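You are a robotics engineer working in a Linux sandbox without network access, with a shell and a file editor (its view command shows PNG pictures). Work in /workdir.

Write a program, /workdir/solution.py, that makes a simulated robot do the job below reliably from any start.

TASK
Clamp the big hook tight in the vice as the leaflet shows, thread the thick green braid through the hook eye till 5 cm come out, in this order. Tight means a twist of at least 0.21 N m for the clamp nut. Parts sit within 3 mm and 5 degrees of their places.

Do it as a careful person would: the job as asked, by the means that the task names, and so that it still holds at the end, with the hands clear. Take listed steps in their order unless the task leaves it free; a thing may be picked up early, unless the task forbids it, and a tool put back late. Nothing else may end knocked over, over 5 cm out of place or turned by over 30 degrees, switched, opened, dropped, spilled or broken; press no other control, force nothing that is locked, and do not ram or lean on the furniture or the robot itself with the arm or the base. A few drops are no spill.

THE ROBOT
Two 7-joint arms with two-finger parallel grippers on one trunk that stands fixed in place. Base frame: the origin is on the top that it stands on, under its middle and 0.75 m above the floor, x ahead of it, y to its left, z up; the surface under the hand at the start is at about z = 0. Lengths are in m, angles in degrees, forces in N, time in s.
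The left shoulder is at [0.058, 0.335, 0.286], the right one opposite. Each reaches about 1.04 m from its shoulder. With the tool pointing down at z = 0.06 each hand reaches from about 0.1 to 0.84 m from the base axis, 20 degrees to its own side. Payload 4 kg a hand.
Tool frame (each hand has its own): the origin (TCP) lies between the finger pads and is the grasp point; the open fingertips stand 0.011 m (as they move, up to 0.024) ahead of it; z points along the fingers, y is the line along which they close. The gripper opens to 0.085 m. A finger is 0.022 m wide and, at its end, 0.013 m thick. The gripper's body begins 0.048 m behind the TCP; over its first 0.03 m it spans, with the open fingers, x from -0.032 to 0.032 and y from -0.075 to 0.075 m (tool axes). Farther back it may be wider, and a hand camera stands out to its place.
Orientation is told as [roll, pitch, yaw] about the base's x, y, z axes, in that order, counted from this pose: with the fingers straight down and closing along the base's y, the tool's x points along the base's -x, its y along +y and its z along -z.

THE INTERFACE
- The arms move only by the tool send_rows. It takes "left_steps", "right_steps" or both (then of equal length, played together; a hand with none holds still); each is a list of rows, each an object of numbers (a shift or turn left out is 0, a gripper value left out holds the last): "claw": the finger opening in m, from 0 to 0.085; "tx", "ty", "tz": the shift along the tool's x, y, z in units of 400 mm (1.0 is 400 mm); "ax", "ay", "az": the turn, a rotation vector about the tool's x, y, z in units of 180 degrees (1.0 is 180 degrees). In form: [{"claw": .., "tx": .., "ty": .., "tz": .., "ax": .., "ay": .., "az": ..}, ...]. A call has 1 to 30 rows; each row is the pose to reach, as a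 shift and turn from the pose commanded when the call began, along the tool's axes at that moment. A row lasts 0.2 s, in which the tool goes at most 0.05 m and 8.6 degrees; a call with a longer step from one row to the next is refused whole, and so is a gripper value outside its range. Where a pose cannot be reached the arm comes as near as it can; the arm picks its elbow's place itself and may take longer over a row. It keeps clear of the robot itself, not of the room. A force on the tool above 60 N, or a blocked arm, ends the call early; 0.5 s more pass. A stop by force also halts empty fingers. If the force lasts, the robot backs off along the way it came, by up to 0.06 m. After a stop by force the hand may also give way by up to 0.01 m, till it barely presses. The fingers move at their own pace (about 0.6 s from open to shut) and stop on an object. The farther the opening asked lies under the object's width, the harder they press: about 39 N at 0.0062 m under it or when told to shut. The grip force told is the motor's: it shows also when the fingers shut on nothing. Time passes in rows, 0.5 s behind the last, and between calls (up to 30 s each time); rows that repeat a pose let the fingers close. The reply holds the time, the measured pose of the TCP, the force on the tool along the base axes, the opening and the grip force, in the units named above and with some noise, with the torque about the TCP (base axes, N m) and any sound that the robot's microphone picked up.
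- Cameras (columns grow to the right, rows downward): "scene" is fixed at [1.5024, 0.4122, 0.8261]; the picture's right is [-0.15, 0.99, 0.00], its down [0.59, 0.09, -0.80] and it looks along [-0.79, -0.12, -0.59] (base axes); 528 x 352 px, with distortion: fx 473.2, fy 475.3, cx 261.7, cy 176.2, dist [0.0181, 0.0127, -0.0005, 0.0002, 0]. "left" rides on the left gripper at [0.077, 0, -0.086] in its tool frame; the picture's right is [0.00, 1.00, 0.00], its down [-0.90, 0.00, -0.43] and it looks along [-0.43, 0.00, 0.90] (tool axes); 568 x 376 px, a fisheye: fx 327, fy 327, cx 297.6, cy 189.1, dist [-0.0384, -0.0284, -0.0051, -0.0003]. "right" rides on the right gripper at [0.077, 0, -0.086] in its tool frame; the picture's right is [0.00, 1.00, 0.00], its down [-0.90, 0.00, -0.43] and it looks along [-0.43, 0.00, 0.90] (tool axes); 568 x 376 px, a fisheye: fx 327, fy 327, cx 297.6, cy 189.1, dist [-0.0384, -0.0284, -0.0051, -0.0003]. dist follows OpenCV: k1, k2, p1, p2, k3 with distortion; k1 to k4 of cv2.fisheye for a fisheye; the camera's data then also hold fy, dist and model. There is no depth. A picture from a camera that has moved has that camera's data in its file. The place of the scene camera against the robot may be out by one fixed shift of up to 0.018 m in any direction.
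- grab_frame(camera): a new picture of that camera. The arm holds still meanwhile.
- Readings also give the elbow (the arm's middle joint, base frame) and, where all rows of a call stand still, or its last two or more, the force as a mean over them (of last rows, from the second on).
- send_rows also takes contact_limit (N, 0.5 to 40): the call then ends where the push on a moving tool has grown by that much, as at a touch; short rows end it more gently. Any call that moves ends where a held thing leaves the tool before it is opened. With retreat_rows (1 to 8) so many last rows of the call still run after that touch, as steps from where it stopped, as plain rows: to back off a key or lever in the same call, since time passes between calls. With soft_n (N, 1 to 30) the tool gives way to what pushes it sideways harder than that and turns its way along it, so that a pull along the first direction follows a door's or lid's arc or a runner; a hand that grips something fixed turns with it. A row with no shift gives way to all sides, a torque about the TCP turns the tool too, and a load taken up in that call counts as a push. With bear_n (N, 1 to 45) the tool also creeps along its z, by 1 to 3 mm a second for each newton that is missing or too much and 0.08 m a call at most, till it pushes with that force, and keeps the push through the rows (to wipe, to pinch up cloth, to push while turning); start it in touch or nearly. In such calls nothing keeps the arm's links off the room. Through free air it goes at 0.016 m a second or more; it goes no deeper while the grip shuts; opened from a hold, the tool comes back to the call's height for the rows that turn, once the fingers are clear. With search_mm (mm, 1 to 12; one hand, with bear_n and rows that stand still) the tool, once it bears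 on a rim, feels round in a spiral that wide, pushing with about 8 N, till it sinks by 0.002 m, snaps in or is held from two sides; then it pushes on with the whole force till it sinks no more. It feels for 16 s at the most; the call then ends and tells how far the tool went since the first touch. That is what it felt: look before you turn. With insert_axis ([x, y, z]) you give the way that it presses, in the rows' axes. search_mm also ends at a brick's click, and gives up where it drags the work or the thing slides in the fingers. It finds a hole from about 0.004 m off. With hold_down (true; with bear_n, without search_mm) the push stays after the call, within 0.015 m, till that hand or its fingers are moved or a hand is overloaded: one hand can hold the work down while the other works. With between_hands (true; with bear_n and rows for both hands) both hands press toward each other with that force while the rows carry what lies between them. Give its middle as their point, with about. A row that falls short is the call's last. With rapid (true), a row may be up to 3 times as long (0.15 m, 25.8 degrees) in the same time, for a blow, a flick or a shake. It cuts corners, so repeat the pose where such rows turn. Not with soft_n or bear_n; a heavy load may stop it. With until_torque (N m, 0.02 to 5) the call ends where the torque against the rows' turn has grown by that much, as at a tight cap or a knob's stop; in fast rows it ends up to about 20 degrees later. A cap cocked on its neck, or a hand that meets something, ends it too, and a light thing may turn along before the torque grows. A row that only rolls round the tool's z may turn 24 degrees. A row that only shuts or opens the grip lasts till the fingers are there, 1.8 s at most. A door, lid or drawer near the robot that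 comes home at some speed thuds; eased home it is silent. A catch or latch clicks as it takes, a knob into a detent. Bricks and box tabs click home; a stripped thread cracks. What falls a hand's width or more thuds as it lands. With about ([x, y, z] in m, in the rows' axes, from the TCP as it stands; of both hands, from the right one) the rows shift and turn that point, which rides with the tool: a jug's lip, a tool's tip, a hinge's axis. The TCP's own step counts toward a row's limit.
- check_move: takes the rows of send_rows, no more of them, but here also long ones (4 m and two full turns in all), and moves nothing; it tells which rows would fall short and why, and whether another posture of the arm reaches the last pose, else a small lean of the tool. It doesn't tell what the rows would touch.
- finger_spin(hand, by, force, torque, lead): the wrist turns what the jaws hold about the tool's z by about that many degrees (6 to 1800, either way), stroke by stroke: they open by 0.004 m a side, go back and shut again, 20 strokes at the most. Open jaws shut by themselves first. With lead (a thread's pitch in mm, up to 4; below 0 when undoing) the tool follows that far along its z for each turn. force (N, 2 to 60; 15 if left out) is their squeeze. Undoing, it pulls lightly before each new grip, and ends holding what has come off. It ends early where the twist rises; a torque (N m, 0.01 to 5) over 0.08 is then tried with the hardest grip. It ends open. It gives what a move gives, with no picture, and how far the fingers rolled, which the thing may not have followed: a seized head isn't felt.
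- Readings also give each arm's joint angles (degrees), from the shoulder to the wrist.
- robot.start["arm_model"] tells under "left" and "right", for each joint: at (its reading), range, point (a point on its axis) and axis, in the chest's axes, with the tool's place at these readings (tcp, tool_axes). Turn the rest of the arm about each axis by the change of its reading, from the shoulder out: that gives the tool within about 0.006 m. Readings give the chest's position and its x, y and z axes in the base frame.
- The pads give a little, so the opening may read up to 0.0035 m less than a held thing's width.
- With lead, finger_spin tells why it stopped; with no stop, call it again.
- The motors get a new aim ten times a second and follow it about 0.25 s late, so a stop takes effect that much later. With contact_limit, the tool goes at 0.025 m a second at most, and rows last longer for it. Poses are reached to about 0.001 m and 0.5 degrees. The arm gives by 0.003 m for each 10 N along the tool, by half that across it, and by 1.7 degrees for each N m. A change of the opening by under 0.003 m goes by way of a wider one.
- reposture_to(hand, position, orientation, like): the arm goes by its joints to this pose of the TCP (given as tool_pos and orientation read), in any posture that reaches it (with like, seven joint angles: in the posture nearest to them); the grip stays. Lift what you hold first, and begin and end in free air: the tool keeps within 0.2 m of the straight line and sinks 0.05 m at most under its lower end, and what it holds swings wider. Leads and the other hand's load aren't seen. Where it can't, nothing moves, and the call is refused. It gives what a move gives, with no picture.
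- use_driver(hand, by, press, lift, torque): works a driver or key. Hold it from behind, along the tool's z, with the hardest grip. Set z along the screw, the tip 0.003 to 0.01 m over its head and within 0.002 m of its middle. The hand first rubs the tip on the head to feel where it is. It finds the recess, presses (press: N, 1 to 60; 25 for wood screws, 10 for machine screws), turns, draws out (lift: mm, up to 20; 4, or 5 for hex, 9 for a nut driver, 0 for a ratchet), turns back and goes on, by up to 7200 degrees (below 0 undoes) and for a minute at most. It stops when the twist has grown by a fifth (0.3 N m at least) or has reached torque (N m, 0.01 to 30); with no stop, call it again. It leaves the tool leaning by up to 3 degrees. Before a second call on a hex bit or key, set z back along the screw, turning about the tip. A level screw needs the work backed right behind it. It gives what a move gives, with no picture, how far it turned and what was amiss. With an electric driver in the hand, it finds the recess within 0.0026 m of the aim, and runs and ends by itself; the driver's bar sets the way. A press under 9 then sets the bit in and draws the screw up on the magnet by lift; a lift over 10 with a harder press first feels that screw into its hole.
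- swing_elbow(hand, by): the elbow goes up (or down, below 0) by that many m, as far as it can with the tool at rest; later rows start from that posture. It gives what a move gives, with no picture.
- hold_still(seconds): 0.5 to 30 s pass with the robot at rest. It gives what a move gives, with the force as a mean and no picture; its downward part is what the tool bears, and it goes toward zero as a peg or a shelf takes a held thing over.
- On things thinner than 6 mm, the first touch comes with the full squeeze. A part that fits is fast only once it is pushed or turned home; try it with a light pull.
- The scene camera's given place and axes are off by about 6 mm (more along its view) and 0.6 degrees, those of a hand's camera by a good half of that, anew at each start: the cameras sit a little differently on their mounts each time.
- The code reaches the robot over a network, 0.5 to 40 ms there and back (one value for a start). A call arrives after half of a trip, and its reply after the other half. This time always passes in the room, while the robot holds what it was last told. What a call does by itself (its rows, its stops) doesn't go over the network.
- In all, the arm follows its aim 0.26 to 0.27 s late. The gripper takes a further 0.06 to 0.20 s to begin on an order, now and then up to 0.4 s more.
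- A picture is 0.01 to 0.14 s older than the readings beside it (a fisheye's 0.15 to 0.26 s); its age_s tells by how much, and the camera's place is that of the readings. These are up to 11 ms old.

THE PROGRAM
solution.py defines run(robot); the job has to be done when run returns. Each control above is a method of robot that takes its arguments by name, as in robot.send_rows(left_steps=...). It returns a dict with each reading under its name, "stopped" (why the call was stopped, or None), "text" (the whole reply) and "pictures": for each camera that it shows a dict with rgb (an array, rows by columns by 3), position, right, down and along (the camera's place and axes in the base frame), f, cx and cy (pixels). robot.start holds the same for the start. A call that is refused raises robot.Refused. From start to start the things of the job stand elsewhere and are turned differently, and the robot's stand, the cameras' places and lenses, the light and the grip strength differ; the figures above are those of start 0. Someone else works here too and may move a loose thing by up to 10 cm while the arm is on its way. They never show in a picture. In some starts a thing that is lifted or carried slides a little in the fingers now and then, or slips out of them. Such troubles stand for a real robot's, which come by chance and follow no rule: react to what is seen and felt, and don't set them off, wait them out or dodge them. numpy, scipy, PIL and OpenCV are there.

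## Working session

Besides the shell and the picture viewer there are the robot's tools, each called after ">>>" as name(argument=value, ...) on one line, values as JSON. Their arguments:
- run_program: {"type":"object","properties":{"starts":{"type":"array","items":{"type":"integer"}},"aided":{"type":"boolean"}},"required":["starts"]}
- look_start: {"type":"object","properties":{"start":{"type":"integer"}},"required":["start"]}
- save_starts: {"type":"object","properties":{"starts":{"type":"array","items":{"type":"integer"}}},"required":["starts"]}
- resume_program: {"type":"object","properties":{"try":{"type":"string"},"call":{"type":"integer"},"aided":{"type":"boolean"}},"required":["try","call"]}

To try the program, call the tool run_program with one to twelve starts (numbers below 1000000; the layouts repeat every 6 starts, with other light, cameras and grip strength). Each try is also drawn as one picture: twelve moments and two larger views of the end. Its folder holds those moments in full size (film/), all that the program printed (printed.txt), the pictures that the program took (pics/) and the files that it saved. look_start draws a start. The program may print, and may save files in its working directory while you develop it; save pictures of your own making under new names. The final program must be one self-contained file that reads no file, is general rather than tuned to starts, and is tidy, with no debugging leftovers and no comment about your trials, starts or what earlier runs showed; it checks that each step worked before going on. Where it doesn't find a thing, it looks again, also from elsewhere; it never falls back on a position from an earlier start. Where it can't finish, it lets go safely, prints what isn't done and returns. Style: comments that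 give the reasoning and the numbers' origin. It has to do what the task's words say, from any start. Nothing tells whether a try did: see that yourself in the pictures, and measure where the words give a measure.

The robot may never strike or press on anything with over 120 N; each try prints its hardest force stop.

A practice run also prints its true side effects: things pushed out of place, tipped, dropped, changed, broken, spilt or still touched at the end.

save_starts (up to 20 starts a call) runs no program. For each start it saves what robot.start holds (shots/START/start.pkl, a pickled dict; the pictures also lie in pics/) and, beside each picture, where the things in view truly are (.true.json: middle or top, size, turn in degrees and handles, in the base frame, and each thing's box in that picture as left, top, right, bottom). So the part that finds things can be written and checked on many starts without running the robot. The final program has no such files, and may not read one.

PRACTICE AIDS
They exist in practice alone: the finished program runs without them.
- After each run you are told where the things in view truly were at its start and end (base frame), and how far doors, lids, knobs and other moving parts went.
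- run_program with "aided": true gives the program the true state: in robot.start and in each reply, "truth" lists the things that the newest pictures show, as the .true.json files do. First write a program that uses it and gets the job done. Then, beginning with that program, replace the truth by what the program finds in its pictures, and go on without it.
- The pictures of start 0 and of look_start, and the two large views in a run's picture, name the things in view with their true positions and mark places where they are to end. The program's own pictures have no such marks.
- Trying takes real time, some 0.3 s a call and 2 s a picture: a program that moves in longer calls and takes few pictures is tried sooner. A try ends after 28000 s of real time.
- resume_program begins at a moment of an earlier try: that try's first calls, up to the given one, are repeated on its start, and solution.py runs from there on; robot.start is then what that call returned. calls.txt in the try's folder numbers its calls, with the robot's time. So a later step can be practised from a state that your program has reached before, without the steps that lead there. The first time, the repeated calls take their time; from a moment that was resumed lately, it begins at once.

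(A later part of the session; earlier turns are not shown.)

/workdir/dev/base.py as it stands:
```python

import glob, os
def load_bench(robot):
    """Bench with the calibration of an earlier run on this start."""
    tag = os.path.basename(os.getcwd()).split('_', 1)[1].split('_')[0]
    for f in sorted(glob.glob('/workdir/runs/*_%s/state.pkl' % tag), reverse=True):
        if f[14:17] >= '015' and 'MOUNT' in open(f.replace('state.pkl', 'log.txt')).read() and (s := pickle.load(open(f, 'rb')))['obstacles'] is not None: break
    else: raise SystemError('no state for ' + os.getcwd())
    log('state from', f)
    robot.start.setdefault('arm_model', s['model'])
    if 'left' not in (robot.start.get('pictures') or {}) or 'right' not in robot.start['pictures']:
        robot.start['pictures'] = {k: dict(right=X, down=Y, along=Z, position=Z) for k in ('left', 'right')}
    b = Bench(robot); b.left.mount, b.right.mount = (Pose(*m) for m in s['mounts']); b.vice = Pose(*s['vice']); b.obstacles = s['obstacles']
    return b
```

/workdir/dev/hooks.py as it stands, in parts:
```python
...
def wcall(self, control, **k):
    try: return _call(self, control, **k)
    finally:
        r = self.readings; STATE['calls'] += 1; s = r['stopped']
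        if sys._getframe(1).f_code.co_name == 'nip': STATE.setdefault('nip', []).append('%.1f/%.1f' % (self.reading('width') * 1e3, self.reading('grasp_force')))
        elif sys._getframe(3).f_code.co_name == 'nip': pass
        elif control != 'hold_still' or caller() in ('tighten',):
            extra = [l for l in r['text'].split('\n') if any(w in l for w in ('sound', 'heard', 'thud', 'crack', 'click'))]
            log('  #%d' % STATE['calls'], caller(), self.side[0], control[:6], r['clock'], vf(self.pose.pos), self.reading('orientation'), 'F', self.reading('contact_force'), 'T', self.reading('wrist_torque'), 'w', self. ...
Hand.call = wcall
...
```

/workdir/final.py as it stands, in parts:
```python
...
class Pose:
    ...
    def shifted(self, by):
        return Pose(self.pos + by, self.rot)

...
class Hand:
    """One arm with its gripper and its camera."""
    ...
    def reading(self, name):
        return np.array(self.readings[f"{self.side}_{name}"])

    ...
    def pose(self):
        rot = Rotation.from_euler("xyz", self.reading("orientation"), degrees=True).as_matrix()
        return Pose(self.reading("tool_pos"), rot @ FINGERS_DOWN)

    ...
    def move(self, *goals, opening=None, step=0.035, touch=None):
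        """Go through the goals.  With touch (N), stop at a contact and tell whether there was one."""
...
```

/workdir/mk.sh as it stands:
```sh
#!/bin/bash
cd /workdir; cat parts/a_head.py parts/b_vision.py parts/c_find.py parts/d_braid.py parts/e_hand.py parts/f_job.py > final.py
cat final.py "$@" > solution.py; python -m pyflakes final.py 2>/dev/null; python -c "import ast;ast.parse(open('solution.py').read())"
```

>>> run_program(starts=[25,26,29,30,33,34], aided=true)

```text
start 25: the program ran to its end; ended at 546 s after 273 calls; force stops 0; side effects: none; picture: runs/021_start25/film.png
truly, at the start (base frame, m): big hook middle [0.67, 0.288, 0.023], turned 44.0 degrees; clamp disc middle [0.752, 0.368, 0.015], turned 44.0 degrees; clamp nut middle [0.803, 0.417, 0.019], turned 44.0 degrees; thick green braid middle [0.637, 0.397, 0.012]; hook eye top [0.715, 0.305, 0.023], turned 44.0 degrees; kitchen scale tare button middle [0.517, 0.423, 0.019], slid to -0.0 (shut 0.0, open 0.002); kitchen scale middle [0.417, 0.445, 0.009], turned 45.0 degrees; vice leaflet middle [0.227, 0.182, 0.133], turned 38.0 degrees; rubber stamp middle [0.431, 0.629, 0.039], turned 135.0 degrees; tying vice middle [0.495, 0.177, 0.053], turned 45.0 degrees; lid middle [0.279, 0.633, 0.059], turned 45.0 degrees; batch card middle [0.601, 0.566, 0.0], turned 49.0 degrees; batch card middle [0.527, 0.647, 0.0], turned 45.0 degrees; rig tub middle [0.279, 0.633, 0.03], turned 45.0 degrees; vice parts board middle [0.685, 0.38, 0.011], turned 44.0 degrees; ink pad middle [0.453, 0.742, 0.008], turned 45.0 degrees
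truly, at the end (base frame, m): big hook middle [0.493, 0.174, 0.078], turned 45.0 degrees; clamp disc middle [0.47, 0.152, 0.086], turned 41.0 degrees; clamp nut middle [0.47, 0.152, 0.102], turned -17.0 degrees; thick green braid middle [0.567, 0.278, 0.023]; hook eye top [0.538, 0.192, 0.078], turned 45.0 degrees; tying vice middle [0.495, 0.177, 0.053], turned 45.0 degrees; vice parts board middle [0.685, 0.38, 0.011], turned 44.0 degrees; kitchen scale tare button middle [0.517, 0.423, 0.019], slid to -0.0 (shut 0.0, open 0.002); batch card middle [0.601, 0.566, 0.0], turned 49.0 degrees; kitchen scale middle [0.417, 0.445, 0.009], turned 45.0 degrees; vice leaflet middle [0.227, 0.182, 0.133], turned 38.0 degrees; rubber stamp middle [0.431, 0.629, 0.039], turned 135.0 degrees; batch card middle [0.527, 0.647, 0.0], turned 45.0 degrees
truly, parts that move: kitchen scale tare button slides from 0 (shut) to 2 (open) mm: -0 at the start, -0 to -0 on the way, -0 at the end; ink pad lid turns from 0 (shut) to 180 (open) degrees: 180 at the start, 180 to 180 on the way, 180 at the end
The hook is clamped tight and the braid hangs through its eye.

start 26: the program ran to its end; ended at 543 s after 271 calls; force stops 0; side effects: none; picture: runs/021_start26/film.png
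truly, at the start (base frame, m): big hook middle [0.674, 0.281, 0.023], turned 45.0 degrees; clamp disc middle [0.755, 0.362, 0.015], turned 45.0 degrees; clamp nut middle [0.805, 0.412, 0.019], turned 45.0 degrees; thick green braid middle [0.64, 0.39, 0.012]; hook eye top [0.719, 0.299, 0.023], turned 45.0 degrees; vice leaflet middle [0.241, 0.162, 0.133], turned 46.0 degrees; kitchen scale middle [0.417, 0.445, 0.009], turned 45.0 degrees; kitchen scale tare button middle [0.517, 0.423, 0.019], slid to -0.0 (shut 0.0, open 0.002); tying vice middle [0.495, 0.177, 0.053], turned 45.0 degrees; rubber stamp middle [0.431, 0.629, 0.039], turned 135.0 degrees; lid middle [0.279, 0.633, 0.059], turned 45.0 degrees; batch card middle [0.601, 0.566, 0.0], turned 49.0 degrees; batch card middle [0.527, 0.647, 0.0], turned 45.0 degrees; rig tub middle [0.279, 0.633, 0.03], turned 45.0 degrees; ink pad middle [0.453, 0.742, 0.008], turned 45.0 degrees; vice parts board middle [0.688, 0.373, 0.011], turned 45.0 degrees
truly, at the end (base frame, m): big hook middle [0.493, 0.174, 0.078], turned 45.0 degrees; clamp disc middle [0.47, 0.152, 0.086], turned 42.0 degrees; clamp nut middle [0.47, 0.152, 0.102], turned -15.0 degrees; thick green braid middle [0.57, 0.277, 0.023]; hook eye top [0.538, 0.193, 0.078], turned 45.0 degrees; tying vice middle [0.495, 0.176, 0.053], turned 45.0 degrees; vice parts board middle [0.688, 0.373, 0.011], turned 45.0 degrees; kitchen scale tare button middle [0.517, 0.423, 0.019], slid to -0.0 (shut 0.0, open 0.002); batch card middle [0.601, 0.566, 0.0], turned 49.0 degrees; kitchen scale middle [0.417, 0.445, 0.009], turned 45.0 degrees; vice leaflet middle [0.241, 0.162, 0.133], turned 46.0 degrees; rubber stamp middle [0.431, 0.629, 0.039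], turned 135.0 degrees; batch card middle [0.527, 0.647, 0.0], turned 45.0 degrees
truly, parts that move: kitchen scale tare button slides from 0 (shut) to 2 (open) mm: -0 at the start, -0 to -0 on the way, -0 at the end; ink pad lid turns from 0 (shut) to 180 (open) degrees: 180 at the start, 180 to 180 on the way, 180 at the end
The hook is clamped tight and the braid hangs through its eye.

start 29: the program ran to its end; ended at 579 s after 291 calls; force stops 0; side effects: none; picture: runs/021_start29/film.png
truly, at the start (base frame, m): big hook middle [0.677, 0.264, 0.023], turned 43.0 degrees; clamp disc middle [0.761, 0.344, 0.015], turned 43.0 degrees; clamp nut middle [0.812, 0.392, 0.019], turned 43.0 degrees; thick green braid middle [0.646, 0.374, 0.012]; hook eye top [0.723, 0.281, 0.023], turned 43.0 degrees; vice leaflet middle [0.23, 0.176, 0.133], turned 48.0 degrees; tying vice middle [0.495, 0.177, 0.053], turned 45.0 degrees; lid middle [0.279, 0.633, 0.059], turned 45.0 degrees; rubber stamp middle [0.431, 0.629, 0.039], turned 135.0 degrees; kitchen scale middle [0.417, 0.445, 0.009], turned 45.0 degrees; rig tub middle [0.279, 0.633, 0.03], turned 45.0 degrees; kitchen scale tare button middle [0.517, 0.423, 0.019], slid to -0.0 (shut 0.0, open 0.002); batch card middle [0.527, 0.647, 0.0], turned 45.0 degrees; ink pad middle [0.453, 0.742, 0.008], turned 45.0 degrees; batch card middle [0.601, 0.566, 0.0], turned 49.0 degrees; ink pad lid middle [0.401, 0.794, 0.016], turned to 180.0 degrees (shut 0.0, open 180.0)
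truly, at the end (base frame, m): big hook middle [0.493, 0.174, 0.078], turned 44.0 degrees; clamp disc middle [0.471, 0.152, 0.086], turned 42.0 degrees; clamp nut middle [0.47, 0.152, 0.102], turned -25.0 degrees; thick green braid middle [0.575, 0.274, 0.023]; hook eye top [0.538, 0.192, 0.078], turned 44.0 degrees; tying vice middle [0.495, 0.177, 0.053], turned 45.0 degrees; vice parts board middle [0.694, 0.356, 0.011], turned 43.0 degrees; kitchen scale tare button middle [0.517, 0.423, 0.019], slid to -0.0 (shut 0.0, open 0.002); batch card middle [0.601, 0.566, 0.0], turned 49.0 degrees; kitchen scale middle [0.417, 0.445, 0.009], turned 45.0 degrees; vice leaflet middle [0.23, 0.176, 0.133], turned 48.0 degrees; batch card middle [0.527, 0.647, 0.0], turned 45.0 degrees; rubber stamp middle [0.431, 0.629, 0.039], turned 135.0 degrees
truly, parts that move: kitchen scale tare button slides from 0 (shut) to 2 (open) mm: -0 at the start, -0 to -0 on the way, -0 at the end; ink pad lid turns from 0 (shut) to 180 (open) degrees: 180 at the start, 180 to 180 on the way, 180 at the end; hook box lid turns from 0 (shut) to 160 (open) degrees: -0 at the start, -0 to -0 on the way, -0 at the end
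The hook is clamped tight and the braid hangs through its eye.

start 30: the program ran to its end; ended at 550 s after 282 calls; force stops 0; side effects: none; picture: runs/021_start30/film.png
truly, at the start (base frame, m): big hook middle [0.658, 0.279, 0.023], turned 40.0 degrees; clamp disc middle [0.746, 0.354, 0.015], turned 40.0 degrees; clamp nut middle [0.8, 0.399, 0.019], turned 40.0 degrees; thick green braid middle [0.634, 0.391, 0.012]; hook eye top [0.705, 0.294, 0.023], turned 40.0 degrees; vice leaflet middle [0.24, 0.184, 0.133], turned 45.0 degrees; tying vice middle [0.495, 0.177, 0.053], turned 45.0 degrees; lid middle [0.279, 0.633, 0.059], turned 45.0 degrees; kitchen scale middle [0.417, 0.445, 0.009], turned 45.0 degrees; rubber stamp middle [0.431, 0.629, 0.039], turned 135.0 degrees; kitchen scale tare button middle [0.517, 0.423, 0.019], slid to -0.0 (shut 0.0, open 0.002); rig tub middle [0.279, 0.633, 0.03], turned 45.0 degrees; batch card middle [0.527, 0.647, 0.0], turned 45.0 degrees; batch card middle [0.601, 0.566, 0.0], turned 49.0 degrees; hook box lid middle [0.124, 0.51, 0.029], turned to -0.0 degrees (shut 0.0, open 160.0); ink pad middle [0.453, 0.742, 0.008], turned 45.0 degrees
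truly, at the end (base frame, m): big hook middle [0.493, 0.175, 0.078], turned 45.0 degrees; clamp disc middle [0.47, 0.152, 0.086], turned 33.0 degrees; clamp nut middle [0.47, 0.152, 0.102], turned -13.0 degrees; thick green braid middle [0.57, 0.28, 0.023]; hook eye top [0.538, 0.193, 0.078], turned 45.0 degrees; tying vice middle [0.495, 0.177, 0.053], turned 45.0 degrees; vice parts board middle [0.68, 0.37, 0.011], turned 40.0 degrees; kitchen scale tare button middle [0.517, 0.423, 0.019], slid to -0.0 (shut 0.0, open 0.002); batch card middle [0.601, 0.566, 0.0], turned 49.0 degrees; kitchen scale middle [0.417, 0.445, 0.009], turned 45.0 degrees; vice leaflet middle [0.24, 0.184, 0.133], turned 45.0 degrees; rubber stamp middle [0.431, 0.629, 0.039], turned 135.0 degrees; batch card middle [0.527, 0.647, 0.0], turned 45.0 degrees
truly, parts that move: kitchen scale tare button slides from 0 (shut) to 2 (open) mm: -0 at the start, -0 to -0 on the way, -0 at the end; hook box lid turns from 0 (shut) to 160 (open) degrees: -0 at the start, -0 to -0 on the way, -0 at the end; ink pad lid turns from 0 (shut) to 180 (open) degrees: 180 at the start, 180 to 180 on the way, 180 at the end
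The hook is clamped tight and the braid hangs through its eye.

start 33: the program ran to its end; ended at 644 s after 329 calls; force stops 0; side effects: none; picture: runs/021_start33/film.png
truly, at the start (base frame, m): big hook middle [0.659, 0.254, 0.023], turned 44.0 degrees; clamp disc middle [0.742, 0.334, 0.015], turned 44.0 degrees; clamp nut middle [0.792, 0.383, 0.019], turned 44.0 degrees; thick green braid middle [0.627, 0.364, 0.012]; hook eye top [0.704, 0.272, 0.023], turned 44.0 degrees; rubber stamp middle [0.431, 0.629, 0.039], turned 135.0 degrees; batch card middle [0.527, 0.647, 0.0], turned 45.0 degrees; lid middle [0.279, 0.633, 0.059], turned 45.0 degrees; batch card middle [0.601, 0.566, 0.0], turned 49.0 degrees; vice leaflet middle [0.222, 0.18, 0.133], turned 40.0 degrees; ink pad middle [0.453, 0.742, 0.008], turned 45.0 degrees; kitchen scale tare button middle [0.517, 0.424, 0.019], slid to -0.0 (shut 0.0, open 0.002); kitchen scale middle [0.417, 0.445, 0.009], turned 45.0 degrees; tying vice middle [0.495, 0.177, 0.053], turned 45.0 degrees; ink pad lid middle [0.4, 0.795, 0.016], turned to 180.0 degrees (shut 0.0, open 180.0); vice parts board middle [0.675, 0.346, 0.011], turned 44.0 degrees
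truly, at the end (base frame, m): big hook middle [0.493, 0.174, 0.078], turned 44.0 degrees; clamp disc middle [0.471, 0.151, 0.086], turned 44.0 degrees; clamp nut middle [0.47, 0.152, 0.102], turned -22.0 degrees; thick green braid middle [0.567, 0.273, 0.023]; hook eye top [0.538, 0.192, 0.078], turned 44.0 degrees; tying vice middle [0.495, 0.177, 0.053], turned 45.0 degrees; vice parts board middle [0.675, 0.346, 0.011], turned 44.0 degrees; kitchen scale tare button middle [0.517, 0.424, 0.019], slid to -0.0 (shut 0.0, open 0.002); batch card middle [0.601, 0.566, 0.0], turned 49.0 degrees; kitchen scale middle [0.417, 0.445, 0.009], turned 45.0 degrees; vice leaflet middle [0.222, 0.18, 0.133], turned 40.0 degrees; rubber stamp middle [0.431, 0.629, 0.039], turned 135.0 degrees; batch card middle [0.527, 0.647, 0.0], turned 45.0 degrees
truly, parts that move: kitchen scale tare button slides from 0 (shut) to 2 (open) mm: -0 at the start, -0 to -0 on the way, -0 at the end; ink pad lid turns from 0 (shut) to 180 (open) degrees: 180 at the start, 180 to 180 on the way, 180 at the end
The hook is clamped tight and the braid hangs through its eye.

start 34: the program ran to its end; ended at 557 s after 282 calls; force stops 0; side effects: none; picture: runs/021_start34/film.png
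truly, at the start (base frame, m): big hook middle [0.657, 0.269, 0.023], turned 41.0 degrees; clamp disc middle [0.745, 0.344, 0.015], turned 41.0 degrees; clamp nut middle [0.798, 0.39, 0.019], turned 41.0 degrees; thick green braid middle [0.632, 0.38, 0.012]; hook eye top [0.704, 0.284, 0.023], turned 41.0 degrees; kitchen scale tare button middle [0.517, 0.423, 0.019], slid to -0.0 (shut 0.0, open 0.002); kitchen scale middle [0.417, 0.445, 0.009], turned 45.0 degrees; rubber stamp middle [0.431, 0.629, 0.039], turned 135.0 degrees; vice leaflet middle [0.246, 0.169, 0.133], turned 48.0 degrees; lid middle [0.279, 0.633, 0.059], turned 45.0 degrees; batch card middle [0.601, 0.566, 0.0], turned 49.0 degrees; batch card middle [0.527, 0.647, 0.0], turned 45.0 degrees; rig tub middle [0.279, 0.633, 0.03], turned 45.0 degrees; tying vice middle [0.495, 0.177, 0.053], turned 45.0 degrees; ink pad middle [0.453, 0.742, 0.008], turned 45.0 degrees; vice parts board middle [0.678, 0.36, 0.011], turned 41.0 degrees
truly, at the end (base frame, m): big hook middle [0.492, 0.174, 0.078], turned 45.0 degrees; clamp disc middle [0.471, 0.152, 0.086], turned 39.0 degrees; clamp nut middle [0.47, 0.152, 0.102], turned -16.0 degrees; thick green braid middle [0.568, 0.277, 0.023]; hook eye top [0.538, 0.192, 0.078], turned 45.0 degrees; tying vice middle [0.495, 0.177, 0.053], turned 45.0 degrees; vice parts board middle [0.678, 0.36, 0.011], turned 41.0 degrees; kitchen scale tare button middle [0.517, 0.423, 0.019], slid to -0.0 (shut 0.0, open 0.002); batch card middle [0.601, 0.566, 0.0], turned 49.0 degrees; kitchen scale middle [0.417, 0.445, 0.009], turned 45.0 degrees; vice leaflet middle [0.246, 0.169, 0.133], turned 48.0 degrees; rubber stamp middle [0.431, 0.629, 0.039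], turned 135.0 degrees; batch card middle [0.527, 0.647, 0.0], turned 45.0 degrees
truly, parts that move: kitchen scale tare button slides from 0 (shut) to 2 (open) mm: -0 at the start, -0 to -0 on the way, -0 at the end; ink pad lid turns from 0 (shut) to 180 (open) degrees: 180 at the start, 180 to 180 on the way, 180 at the end
The hook is clamped tight and the braid hangs through its eye.
```

```bash
cd /workdir; for s in 25 26 29 30 33 34; do echo == $s; awk '/STEP find_eye/{f=1} f' runs/021_start$s/log.txt | grep -E "STEP (nip|pick|measure_stub|way_through|feed|pinch|end_through|lay_on|search)|RAISED" | cut -c1-170; awk '/STEP find_eye/{f=1} f' runs/021_start$s/log.txt | grep " pic " | tail -1; done
```

```text
== 25
STEP search  -> line [360.5   70.75 -56.86] .. [146.94  50.04 -67.65] len 218.8 #209
STEP nip left True 1.8/0.9 1.3/3.3
STEP pick  -> 0.008417108551432441 #227
STEP measure_stub  -> line [33.4  -2.44 19.5 ] .. [10.2  -0.02 16.64] len 23.8 #234
STEP way_through  -> 7 #234
STEP feed  -> True #242
STEP nip right True 1.3/2.2
STEP pinch  -> 0.001 #251
STEP end_through_eye  -> line [ -1.11 -36.81 -77.77] .. [-0.89 -2.67 -4.94] len 82.1 #270
 pic 55l_end_through_eye #270 [[218, 109, -69], [-3, -6, -8], [-1, -36, -76]]
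== 26
STEP search  -> line [354.94  63.73 -52.36] .. [148.74  39.93 -67.33] len 211.8 #208
STEP nip left True 1.2/2.9
STEP pick  -> 0.007860975728536064 #223
STEP measure_stub  -> line [34.11 -1.95 18.32] .. [11.03  0.17 15.19] len 23.7 #230
STEP way_through  -> 7 #230
STEP feed  -> True #237
STEP nip right True 1.5/0.7 1.6/2.0
STEP pinch  -> 0.003 #249
STEP end_through_eye  -> line [  0.55 -39.05 -73.82] .. [ -4.76   0.97 -17.06] len 92.9 #268
 pic 55l_end_through_eye #268 [[220, 101, -68], [-3, -8, -12], [0, -38, -72]]
== 29
STEP search  -> line [350.64  43.5  -55.28] .. [144.8   25.24 -68.13] len 210.1 #207
STEP nip left True 1.7/1.6
STEP pick  -> 0.007961419955185445 #222
STEP measure_stub  -> line [33.63 -2.26 16.43] .. [10.39 -0.09 13.62] len 23.8 #229
STEP way_through  -> 7 #229
STEP feed  -> True #237
STEP nip right True 1.6/0.1 2.1/0.2 2.1/0.1 2.1/0.0 1.9/0.0 1.9/0.0 2.1/0.0 1.8/1.2 1.3/2.1
STEP pinch  -> 0.002 #269
STEP end_through_eye  -> line [  0.36 -37.92 -75.27] .. [ 3.3   0.02 -2.54] len 96.7 #288
 pic 55l_end_through_eye #288 [[224, 85, -68], [-3, -7, -9], [0, -38, -72]]
== 30
STEP search  -> line [356.74  56.69 -58.31] .. [139.28  51.42 -69.66] len 221.9 #209
STEP nip left True 1.5/0.8 1.9/0.1 2.1/0.3 1.5/1.1 1.7/1.3
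STEP pick  -> 0.006919257690611465 #236
STEP measure_stub  -> line [33.07 -1.01 18.76] .. [10.45  0.4  15.69] len 23.1 #243
STEP way_through  -> 7 #243
STEP feed  -> True #249
STEP nip right True 2.4/0.0 0.0/24.2
STEP pinch  -> 0.002 #260
STEP end_through_eye  -> line [  0.57 -39.07 -76.12] .. [ 46.76 -57.19  35.86] len 185.1 #279
 pic 55l_end_through_eye #279 [[232, 102, -69], [-7, -11, -26], [1, -38, -75]]
== 33
STEP search  -> line [331.33  52.29 -55.33] .. [131.45  30.3  -66.68] len 205.4 #227
STEP nip left True 1.9/0.1 1.7/1.0 2.0/0.0 1.7/0.8 1.6/1.9
STEP pick  -> 0.008843746154066457 #254
STEP measure_stub  -> line [31.64 -2.94 19.56] .. [10.5  -0.42 15.53] len 21.8 #261
STEP way_through  -> 7 #261
STEP feed  -> True #268
STEP nip right True 1.4/0.7 1.4/1.2 2.5/0.3 1.9/0.0 2.0/0.8 2.4/0.0 2.2/0.0 2.0/0.3 1.3/0.4 1.4/1.1 1.3/2.2
STEP pinch  -> 0.0 #307
STEP end_through_eye  -> line [-10.28 -24.04 -79.19] .. [ 4.5  -0.66 -0.66] len 118.2 #326
 pic 58l_end_through_eye #326 [[206, 89, -68], [-1, -7, -8], [2, -38, -72]]
== 34
STEP search  -> line [343.05  52.68 -53.8 ] .. [137.89  42.79 -67.83] len 209.5 #206
STEP nip left True 1.7/0.7 2.3/0.0 2.6/0.1 2.1/0.0 1.9/2.4
STEP pick  -> 0.0075684750063815115 #233
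STEP measure_stub  -> line [32.56 -2.01 17.2 ] .. [10.5   0.04 14.62] len 22.5 #240
STEP way_through  -> 7 #240
STEP feed  -> True #248
STEP nip right True 2.2/0.5 1.6/2.7
STEP pinch  -> 0.002 #260
STEP end_through_eye  -> line [  2.9  -39.22 -73.81] .. [-1.79 -3.14 -5.35] len 79.7 #279
 pic 55l_end_through_eye #279 [[218, 100, -68], [-3, -7, -10], [1, -38, -73]]
```

View /workdir/runs/021_start33/film.png

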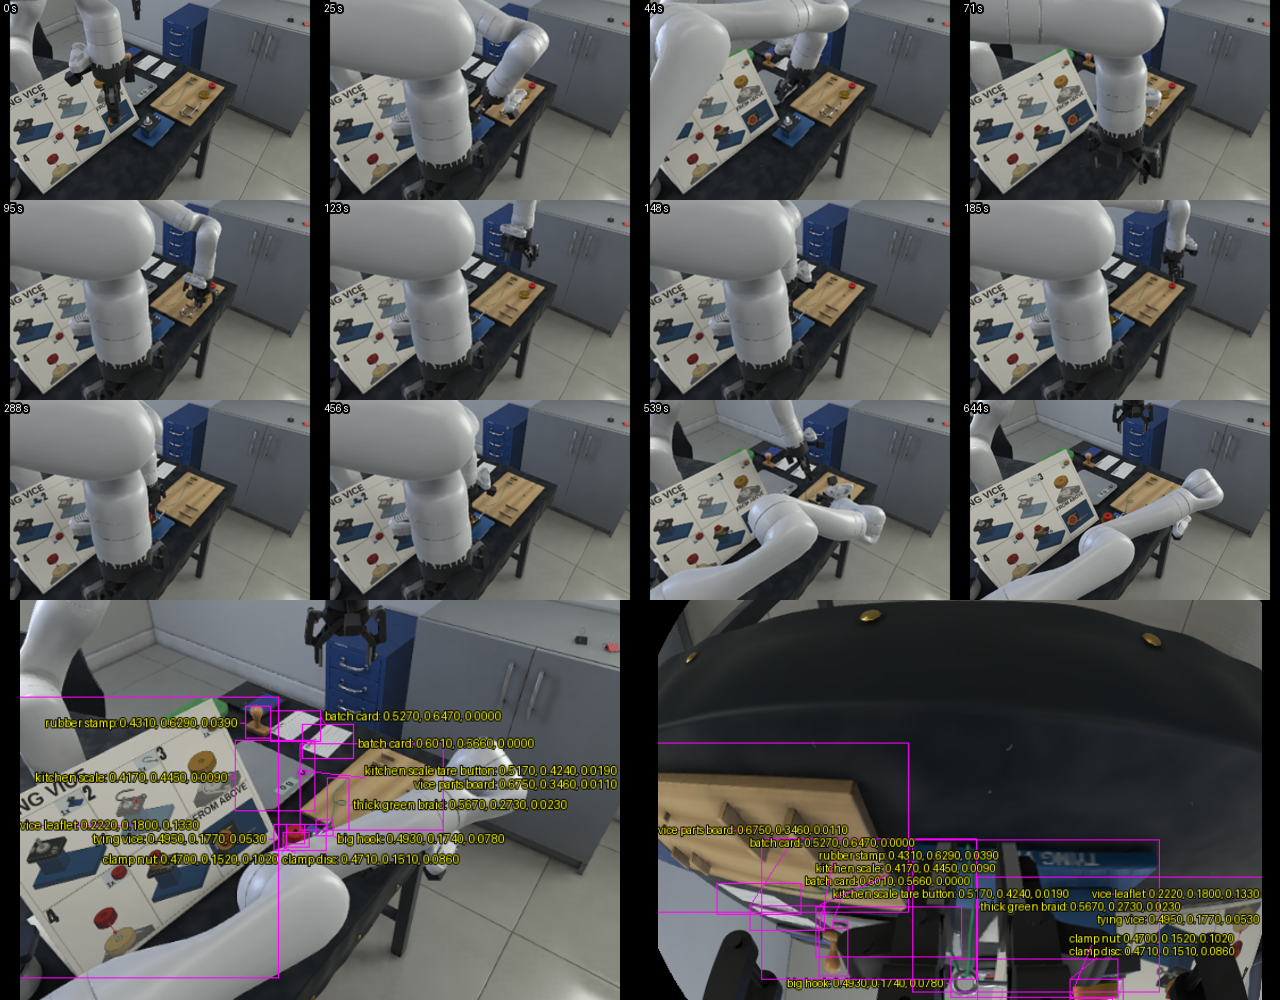

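```bash
cd /workdir; awk '/STEP pinch/{f=1} f' runs/021_start33/log.txt | cut -c1-210; tail -3 runs/021_start33/calls.txt; grep -E "^STEP|FIT" runs/021_start33/log.txt | sed -n 1,75p | cut -c1-150
```

```text
STEP pinch  -> 0.0 #307
  #308 hand_over l send_r 608.0 [78.41  2.4  86.7 ] [ 10.5  19.6 138.6] F [-0.5 -0.2 -1.4] T [ 0.   -0.01  0.03] w 0.0155 0.0 q7 40.8  
  #309 hand_over l send_r 609.1 [ 84.13  16.61 124.  ] [ 10.5  19.7 138.6] F [-0.1 -0.3 -0.3] T [0.02 0.01 0.01] w 0.0155 0.1 q7 42.0  
STEP hand_over  -> 0.0 #309
STEP bring_end  -> 0.0 #309
  #310 draw r send_r 612.8 [  70.56 -116.97   57.9 ] [-35.6 -54.5 155.2] F [-0.1  0.2  0.9] T [0.02 0.02 0.02] w 0.0013 2.1 q7 -35.4  
  #311 draw r send_r 614.5 [ 77.46 -76.09  29.4 ] [ -0.2 -32.  134.8] F [0.  0.1 0.5] T [-0.05 -0.01  0.02] w 0.0013 2.0 q7 -72.3  
STEP draw  -> None #311
  #312 let_go l send_r 615.5 [ 84.41  16.33 123.9 ] [ 10.5  19.6 138.6] F [ 0.1 -0.2  0.4] T [-0.01 -0.01 -0.02] w 0.0314 0.0 q7 42.0  
  #313 let_go l send_r 616.7 [ 85.19  16.12 174.2 ] [ 10.5  19.6 138.6] F [ 0.5  0.2 -0.1] T [-0.01 -0.03 -0.02] w 0.0314 0.0 q7 41.3  
STEP let_go  -> None #313
  #314 rest_right r send_r 618.1 [ 77.39 -76.59  29.  ] [ -0.2 -32.1 134.8] F [0.4 0.1 0. ] T [ 0.    0.01 -0.01] w 0.0156 0.0 q7 -72.2  
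  #315 rest_right r send_r 620.1 [ 75.35 -98.02  32.8 ] [ -0.3 -31.9 134.8] F [ 1.2  0.4 -0.2] T [-0.02  0.03 -0.01] w 0.0156 0.1 q7 -75.6  
  #316 rest_right r send_r 621.6 [  74.23 -107.35   40.3 ] [ -0.6 -31.8 134.8] F [ 0.8  0.6 -0.8] T [-0.02 -0.02  0.  ] w 0.0156 0.0 q7 -75.2  
  #317 rest_right r send_r 622.7 [  74.23 -105.65   43.9 ] [ -1.6 -31.8 136.7] F [-0.1  0.4 -0.4] T [-0.04 -0.02  0.02] w 0.0156 0.0 q7 -73.8  
STEP rest_right  -> None #317
  #318 end_through_eye l send_r 627.0 [ 84.78 -22.21 145.6 ] [   0.3   -0.3 -135.3] F [ 0.5 -1.1  0.1] T [-0.01 -0.02 -0.03] w 0.0855 0.0 q7 -58.1  
 pic 56l_end_through_eye #320 [[206, 89, -68], [-1, -7, -8], [2, -38, -72]]
  #321 end_through_eye l send_r 630.7 [103.04 -48.78 137.  ] [  -0.3  -20.1 -179.8] F [ 0.8  0.5 -0.2] T [-0.01  0.04  0.01] w 0.0848 0.1 q7 -16.1  
 pic 57l_end_through_eye #323 [[206, 89, -68], [-1, -7, -8], [2, -38, -72]]
  #324 end_through_eye l send_r 633.8 [ 84.59 -60.46 169.7 ] [ -0.8 -21.8 150.6] F [-0.3 -0.2  0.2] T [ 0.02 -0.02  0.  ] w 0.0851 0.1 q7 4.9  
 pic 58l_end_through_eye #326 [[206, 89, -68], [-1, -7, -8], [2, -38, -72]]
STEP end_through_eye  -> line [-10.28 -24.04 -79.19] .. [ 4.5  -0.66 -0.66] len 118.2 #326
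STEP thread  -> None #326
  #327 rest_right r send_r 640.1 [  72.89 -114.07   50.5 ] [ -1.8 -31.8 136.7] F [-0.2  0.3 -0.2] T [-0.04  0.04 -0.01] w 0.0156 0.1 q7 -73.9  
  #328 rest_right r send_r 641.2 [  73.88 -112.65   54.7 ] [ -2.6 -31.6 138.1] F [-0.3  0.6  0. ] T [0.01 0.01 0.02] w 0.0156 0.1 q7 -72.8  
STEP rest_right  -> None #328
  #329 clear_hands l send_r 644.2 [266.87  82.97 300.9 ] [-0.1 -0.1 84.9] F [-0.6  0.3 -0.4] T [ 0.05  0.   -0.02] w 0.0851 0.1 q7 90.9  
STEP clear_hands  -> None #329
327 640.1 s send_rows
328 641.2 s send_rows
329 644.2 s send_rows
STEP calibrate  -> Pose[470.02 152.3    0.  ] yaw 45.0 #28
STEP calibrate  -> Pose[470.11 152.29   0.  ] yaw 44.9 #51
STEP get_bearings  -> None #53
 FIT fit_lying big hook share 0.75 at [173.73 -61.04  23.  ] moved [ 0.17  0.09 -0.  ] tilt 0.0 yaw 43.7 err [ 0.66 -0.04  0.  ] true tilt 0
STEP search big hook -> Pose[636.08 231.89  23.  ] yaw 43.7 #59
 FIT fit_lying big hook share 0.63 at [174.47 -60.    23.  ] moved [0.72 1.06 0.  ] tilt 0.0 yaw 43.7 err [0.44 1.23 0.  ] true tilt 0
STEP lower_onto  -> True #70
STEP pick big hook -> Pose[61.69 19.2  15.5 ] yaw -180.0 #71
STEP carry  -> None #72
 FIT fit_held big hook share 0.52 at [ -0.47  -0.47 120.16] moved [-1.31 -1.05  0.1 ] tilt 0.7 yaw 45.9 err [ 0.21 -0.89  0.16] true tilt 0
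STEP put big hook -> True #76
STEP let_go  -> None #78
 FIT fit_seated big hook share 0.60 at [ 0.26  0.67 78.3 ] moved [0.26 0.67 0.3 ] tilt 0.2 yaw 44.4 err [-0.08  0.43  0.3 ] true tilt 0
STEP inspect big hook -> Pose[469.73 152.95  78.3 ] yaw 44.4 #88
STEP mount big hook -> Pose[469.73 152.95  78.3 ] yaw 44.4 #88
 FIT fit_lying clamp disc share 0.88 at [320.8  -63.62   8.34] moved [ 0.5   0.17 -0.66] tilt 0.0 yaw 0.0 err [-0.05 -0.01 -0.66] true tilt 0
STEP search clamp disc -> Pose[741.95 333.99   8.34] yaw 0.0 #94
 FIT fit_lying clamp disc share 0.89 at [321.55 -63.45   9.74] moved [0.41 0.65 1.4 ] tilt 0.0 yaw 0.0 err [0.36 0.64 0.74] true tilt 0
STEP lower_onto  -> True #106
STEP pick clamp disc -> Pose[-0.14 -0.   23.06] yaw -0.0 #107
STEP carry  -> None #108
 FIT fit_held clamp disc share 0.88 at [ -1.2    1.71 118.86] moved [-1.04  0.42 -0.88] tilt 0.5 yaw 0.0 err [-0.04  0.66 -0.14] true tilt 0
STEP put clamp disc -> True #115
STEP let_go  -> None #117
 FIT fit_seated clamp disc share 0.83 at [ 0.08 -0.96 80.51] moved [ 0.73 -0.62  0.51] tilt 0.0 yaw -0.0 err [-0.25  0.67  0.51] true tilt 0
STEP inspect clamp disc -> Pose[470.75 151.67  80.51] yaw -0.0 #126
STEP mount clamp disc -> Pose[470.75 151.67  80.51] yaw -0.0 #126
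 FIT fit_lying clamp nut share 1.00 at [389.92 -64.28   9.36] moved [-0.08  0.06  0.36] tilt 0.0 yaw 0.0 err [-0.68 -0.63 -0.14] true tilt 0
STEP search clamp nut -> Pose[791.32 382.37   9.36] yaw 0.0 #132
 FIT fit_lying clamp nut share 0.98 at [391.34 -64.23   9.41] moved [0.97 1.04 0.05] tilt 0.0 yaw 0.0 err [ 0.29  0.41 -0.09] true tilt 0
STEP lower_onto  -> True #144
STEP pick clamp nut -> Pose[-1.35 -0.   28.53] yaw -0.0 #145
STEP carry  -> None #146
 FIT fit_held clamp nut share 0.84 at [  1.69   1.92 119.64] moved [-0.72  0.54 -0.76] tilt 1.2 yaw 0.2 err [-0.14  0.85 -0.86] true tilt 0
STEP put clamp nut -> True #153
STEP let_go  -> None #155
 FIT fit_seated clamp nut share 0.96 at [ 0.14 -0.17 99.43] moved [ 0.22 -0.02 -0.57] tilt 0.0 yaw -0.0 err [ 0.24  0.28 -0.07] true tilt 0
STEP inspect clamp nut -> Pose[470.24 152.28  99.43] yaw -0.0 #164
STEP mount clamp nut -> Pose[470.24 152.28  99.43] yaw -0.0 #164
STEP lower_onto  -> True #170
STEP let_go  -> None #179
 FIT fit_seated clamp nut share 0.93 at [-0.05 -0.   91.6 ] moved [-0.03 -0.04 -8.4 ] tilt 0.0 yaw -0.0 err [-0.01  0.26 -0.9 ] true tilt 0
STEP inspect clamp nut -> Pose[469.99 152.26  91.6 ] yaw -0.0 #188
STEP lower_onto  -> True #194
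STEP let_go  -> None #203
 FIT fit_seated clamp nut share 0.97 at [ 0.43 -0.1  91.76] moved [ 0.37  0.23 -8.24] tilt 0.0 yaw -0.0 err [ 0.39  0.53 -0.74] true tilt 0
STEP inspect clamp nut -> Pose[470.39 152.53  91.76] yaw -0.0 #212
STEP tighten  -> None #212
STEP find_eye  -> None #221
STEP search  -> line [331.33  52.29 -55.33] .. [131.45  30.3  -66.68] len 205.4 #227
STEP note_rests  -> None #227
STEP note_rests  -> None #234
STEP lower_onto  -> True #239
STEP nip left True 1.9/0.1 1.7/1.0 2.0/0.0 1.7/0.8 1.6/1.9
STEP pick  -> 0.008843746154066457 #254
STEP measure_stub  -> line [31.64 -2.94 19.56] .. [10.5  -0.42 15.53] len 21.8 #261
STEP way_through  -> 7 #261
STEP feed  -> True #268
STEP nip right True 1.4/0.7 1.4/1.2 2.5/0.3 1.9/0.0 2.0/0.8 2.4/0.0 2.2/0.0 2.0/0.3 1.3/0.4 1.4/1.1 1.3/2.2
STEP pinch  -> 0.0 #307
STEP hand_over  -> 0.0 #309
STEP bring_end  -> 0.0 #309
STEP draw  -> None #311
STEP let_go  -> None #313
STEP rest_right  -> None #317
STEP end_through_eye  -> line [-10.28 -24.04 -79.19] .. [ 4.5  -0.66 -0.66] len 118.2 #326
STEP thread  -> None #326
STEP rest_right  -> None #328
STEP clear_hands  -> None #329
```

```bash
cd /workdir; sed -n '/#16[5-9]/,/#212/p' runs/021_start33/log.txt | grep "tighten" | cut -c1-260; cat > dev/x2.py <<'E'
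def _run(robot):
    b = load_bench(robot); R = b.right
    print(R.reading('joint angles'), R.reading('elbow'), R.model['range'])
    _rows = Hand.rows
    def rows(self, rows, **o):
        print('CHECK', robot.check_move(**{self.side + '_steps': rows})['text'][:600])
        r = _rows(self, rows, **o); print('REPLY', self.readings['text'][:260].replace('\n', ' | '), self.reading('joint angles'), self.reading('elbow')); print([k for k in self.readings]); return r
    Hand.rows = rows
    R.move(R.pose.shifted(b.vice.rot @ [0, -0.03, 0.005]), step=0.02)
    R.move(R.pose.shifted(b.vice.rot @ [0, -0.1, 0.08]))
E
./mk.sh dev/hooks.py dev/base.py dev/x2.py
```

```text
  #165 tighten l send_r 218.5 [ -0.08  -0.2  153.3 ] [ -0.3   0.1 179.7] F [0.  1.3 1.1] T [0.02 0.01 0.02] w 0.054 0.0 q7 -40.1  
  #166 tighten l send_r 219.3 [ -0.01  -0.27 152.2 ] [   0.2    0.  -179.8] F [ 0.  -0.5 -0.2] T [ 0.01 -0.01  0.  ] w 0.054 0.0 q7 -40.0  
  #167 tighten l send_r 220.1 [ -0.01  -0.27 152.3 ] [   0.2    0.  -179.8] F [ 0.7 -0.2  0. ] T [-0.01  0.01  0.01] w 0.054 0.0 q7 -40.0  
  #168 tighten l send_r 220.8 [ -0.86   0.44 153.5 ] [ -0.3   0.1 179.7] F [ 0.   0.8 -0.3] T [ 0.01 -0.02 -0.02] w 0.054 0.0 q7 -40.1  
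  #169 tighten l send_r 221.6 [ -0.15  -0.12 152.3 ] [  0.2   0.  179.7] F [-0.2 -0.1  1. ] T [0.02 0.   0.  ] w 0.054 0.0 q7 -39.6  
  #170 tighten l send_r 223.2 [  0.13  -0.12 127.7 ] [   0.2    0.  -179.8] F [-0.6 -0.3  0.2] T [-0.02  0.01 -0.01] w 0.054 0.1 q7 -41.8  
  #171 tighten l finger 288.4 [ -0.43  -0.83 124.4 ] [  0.5  -0.4 -59.5] F [-0.8 -0.8  0. ] T [-0.01  0.   -0.02] w 0.0466 0.0 q7 171.9  
  #172 tighten l finger 348.3 [  0.06  -0.34 122.9 ] [ -0.4  -0.8 -59.6] F [-0.9  0.7  0.1] T [-0.02 -0.07 -0.01] w 0.046 0.2 q7 173.8  
  #173 tighten l finger 403.5 [ -0.65   0.65 121.8 ] [-0.8  0.1  3.3] F [-0.5  0.6  0.4] T [-0.03  0.04  0.  ] w 0.046 0.1 q7 121.3 the twist at the wrist rose to the torque asked for 
  #174 tighten l send_r 408.2 [ -0.58   0.58 121.8 ] [  0.3   0.  156.9] F [ 0.7  0.5 -0.6] T [-0.02  0.05 -0.01] w 0.046 0.1 q7 -4.3  
  #175 tighten l send_r 409.4 [ -0.72   0.3  121.4 ] [  -0.1    0.  -179.9] F [ 0.8 -0.1  0.4] T [ 0.01 -0.01 -0.01] w 0.046 0.0 q7 -23.9  
  #176 tighten l send_r 411.1 [ -0.65   0.37 121.5 ] [  -0.3    0.  -179.8] F [-0.4 -0.3 -0.3] T [ 0.13 -0.02  0.07] w 0.0308 20.6 q7 -24.1  
  #177 tighten l send_r 420.4 [ -0.65   1.08 121.5 ] [  0.    0.  165.4] F [ 1.1 -0.2 -1.3] T [-0.04  0.03  0.16] w 0.0317 20.3 q7 -11.6  
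  #189 tighten l send_r 437.4 [  0.27   0.72 145.8 ] [  -0.1   -0.4 -179.9] F [0.  0.5 0.3] T [ 0.01 -0.01 -0.01] w 0.0545 0.1 q7 -24.2  
  #190 tighten l send_r 438.1 [ -0.72  -0.12 144.6 ] [  0.    0.2 180. ] F [-0.4  0.2 -0.7] T [ 0.    0.03 -0.01] w 0.0545 0.1 q7 -24.4  
  #191 tighten l send_r 438.9 [ -0.01  -0.83 144.4 ] [  0.    0.2 180. ] F [ 1.  -0.1 -0.3] T [ 0.01  0.   -0.03] w 0.0545 0.1 q7 -24.4  
  #192 tighten l send_r 439.7 [  0.84  -0.41 145.7 ] [  -0.1   -0.3 -180. ] F [ 0.3  0.  -0.5] T [ 0.02 -0.02 -0.01] w 0.0545 0.2 q7 -24.1  
  #193 tighten l send_r 440.4 [ -0.86   0.16 144.8 ] [  0.    0.1 180. ] F [-0.3 -0.4  0.2] T [-0.01  0.01 -0.03] w 0.0545 0.1 q7 -24.4  
  #194 tighten l send_r 442.0 [  0.41   0.44 119.7 ] [ -0.1   0.1 180. ] F [-0.1  0.1 -0.5] T [ 0.02 -0.01 -0.02] w 0.0545 0.0 q7 -24.4  
  #195 tighten l send_r 442.8 [  0.91  -1.33 120.1 ] [  0.3  -0.3 179.6] F [ 0.5  0.4 -0.1] T [-0.01  0.08  0.02] w 0.0545 0.0 q7 -23.5  
  #196 tighten l send_r 443.6 [ -0.51   0.65 119.8 ] [  -0.3   -0.1 -179.8] F [ 0.4 -0.4 -0.3] T [-0.02 -0.01 -0.04] w 0.0545 0.0 q7 -24.8  
  #197 tighten l send_r 444.4 [  0.34   0.37 120.4 ] [  0.2   0.3 179.7] F [ 0.2 -0.3 -0.3] T [-0.02  0.   -0.03] w 0.0545 0.0 q7 -24.0  
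  #198 tighten l finger 456.4 [ -0.01   0.02 120.6 ] [  0.2   0.3 173.2] F [ 0.4 -0.1 -0.6] T [ 0.04 -0.01  0.  ] w 0.0458 0.1 q7 -18.7 the twist at the wrist rose to the torque asked for 
  #199 tighten l send_r 457.2 [ -0.22   0.23 120.4 ] [  0.2   0.  180. ] F [-1.1 -0.4 -0.1] T [ 0.01 -0.06  0.  ] w 0.0458 0.0 q7 -24.1  
  #200 tighten l send_r 458.4 [ -0.08   0.09 120.8 ] [  0.2   0.1 179.9] F [-0.7  0.4  0. ] T [-0.1   0.01  0.  ] w 0.031 20.7 q7 -24.1  
  #201 tighten l send_r 462.9 [ -0.15   0.16 120.8 ] [  0.1   0.  173.8] F [0.1 0.  1. ] T [0.08 0.03 0.  ] w 0.0307 20.6 q7 -19.1 row 14 (left hand): the torque grew by the amount asked; the commanded pose 
```

>>> resume_program(try="021_start33", call=314, aided=true)

```text
start 33: the program ran to its end; ended at 618 s after 4 calls; force stops 0; side effects: sea braid is still touched; picture: runs/022_start33/film.png
truly, at the start (base frame, m): big hook middle [0.659, 0.254, 0.023], turned 44.0 degrees; clamp disc middle [0.742, 0.334, 0.015], turned 44.0 degrees; clamp nut middle [0.792, 0.383, 0.019], turned 44.0 degrees; thick green braid middle [0.627, 0.364, 0.012]; hook eye top [0.704, 0.272, 0.023], turned 44.0 degrees; rubber stamp middle [0.431, 0.629, 0.039], turned 135.0 degrees; batch card middle [0.527, 0.647, 0.0], turned 45.0 degrees; lid middle [0.279, 0.633, 0.059], turned 45.0 degrees; batch card middle [0.601, 0.566, 0.0], turned 49.0 degrees; vice leaflet middle [0.222, 0.18, 0.133], turned 40.0 degrees; ink pad middle [0.453, 0.742, 0.008], turned 45.0 degrees; kitchen scale tare button middle [0.517, 0.424, 0.019], slid to -0.0 (shut 0.0, open 0.002); kitchen scale middle [0.417, 0.445, 0.009], turned 45.0 degrees; tying vice middle [0.495, 0.177, 0.053], turned 45.0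 degrees; ink pad lid middle [0.4, 0.795, 0.016], turned to 180.0 degrees (shut 0.0, open 180.0); vice parts board middle [0.675, 0.346, 0.011], turned 44.0 degrees
truly, at the end (base frame, m): big hook middle [0.493, 0.174, 0.078], turned 44.0 degrees; clamp disc middle [0.471, 0.151, 0.086], turned 44.0 degrees; clamp nut middle [0.47, 0.152, 0.102], turned -21.0 degrees; thick green braid middle [0.563, 0.297, 0.05]; hook eye top [0.538, 0.192, 0.078], turned 44.0 degrees; tying vice middle [0.495, 0.177, 0.053], turned 45.0 degrees; vice parts board middle [0.675, 0.346, 0.011], turned 44.0 degrees; kitchen scale tare button middle [0.517, 0.424, 0.019], slid to -0.0 (shut 0.0, open 0.002); kitchen scale middle [0.417, 0.445, 0.009], turned 45.0 degrees; vice leaflet middle [0.222, 0.18, 0.133], turned 40.0 degrees; batch card middle [0.601, 0.566, 0.0], turned 49.0 degrees; rubber stamp middle [0.431, 0.629, 0.039], turned 135.0 degrees
truly, parts that move: kitchen scale tare button slides from 0 (shut) to 2 (open) mm: -0 at the start, -0 to -0 on the way, -0 at the end; ink pad lid turns from 0 (shut) to 180 (open) degrees: 180 at the start, 180 to 180 on the way, 180 at the end
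[ 31.4  86.2  24.2   7.8 -54.8  96.2 -73.9] [ 0.42 -0.11  0.31] [[-175.0, 175.0], [-126.0, 126.0], [-175.0, 175.0], [2.0, 145.0], [-175.0, 175.0], [-117.0, 117.0], [-175.0, 175.0]]
CHECK right hand would fall short: row 2 (row 2: joint 4 at its end (1 is at the shoulder); short by 0.008 m and 0.0 degrees; no clear posture reaches the last pose from here; it does with the tool turned by [9.0, -9.0, -8.0] degrees about the base axes)
REPLY clock: 616.9 | left_tool_pos: [0.5221, 0.2226, 0.172] | left_orientation: [10.0, 19.9, 137.4] | left_contact_force: [-0.7, -0.5, -0.2] | left_wrist_torque: [0.02, 0.0, -0.01] | left_width: 0.0322 | left_grasp_force: 0.0 | left_joint angles: [-25.3, 31.0, -36.0, 103.9, -3.8, [ 28.9  88.1  26.8   2.1 -57.4  98.8 -75.5] [ 0.43 -0.13  0.29]
['stopped', 'text', 'clock', 'left_tool_pos', 'left_orientation', 'left_contact_force', 'left_mean force', 'left_wrist_torque', 'left_width', 'left_grasp_force', 'left_joint angles', 'left_elbow', 'right_tool_pos', 'right_orientation', 'right_contact_force', 'right_mean force', 'right_wrist_torque', 'right_width', 'right_grasp_force', 'right_joint angles', 'right_elbow', "right joints allow a turn about the tool's z of", 'chest position', 'chest axes', 'truth', 'pictures', 'arm_model', 'right hand out of reach, approached as far as the arm can']
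CHECK right hand would fall short: row 1, 2, 3, 4 (row 1: joint 4 at its end (1 is at the shoulder); short by 0.021 m and 0.0 degrees; no clear posture reaches the last pose from here; it does with the tool turned by [18.0, -18.0, -16.0] degrees about the base axes)
REPLY clock: 618.3 | left_tool_pos: [0.522, 0.2226, 0.172] | left_orientation: [10.0, 19.9, 137.4] | left_contact_force: [-0.2, 0.5, 0.9] | left_wrist_torque: [0.05, -0.03, 0.01] | left_width: 0.0322 | left_grasp_force: 0.1 | left_joint angles: [-25.4, 31.0, -36.0, 103.9, -3.8, 4 [ 28.1  87.6  28.7   1.9 -59.3  99.5 -75.2] [ 0.43 -0.14  0.3 ]
['stopped', 'text', 'clock', 'left_tool_pos', 'left_orientation', 'left_contact_force', 'left_mean force', 'left_wrist_torque', 'left_width', 'left_grasp_force', 'left_joint angles', 'left_elbow', 'right_tool_pos', 'right_orientation', 'right_contact_force', 'right_mean force', 'right_wrist_torque', 'right_width', 'right_grasp_force', 'right_joint angles', 'right_elbow', "right joints allow a turn about the tool's z of", 'chest position', 'chest axes', 'truth', 'pictures', 'arm_model', 'right hand out of reach, approached as far as the arm can']
```

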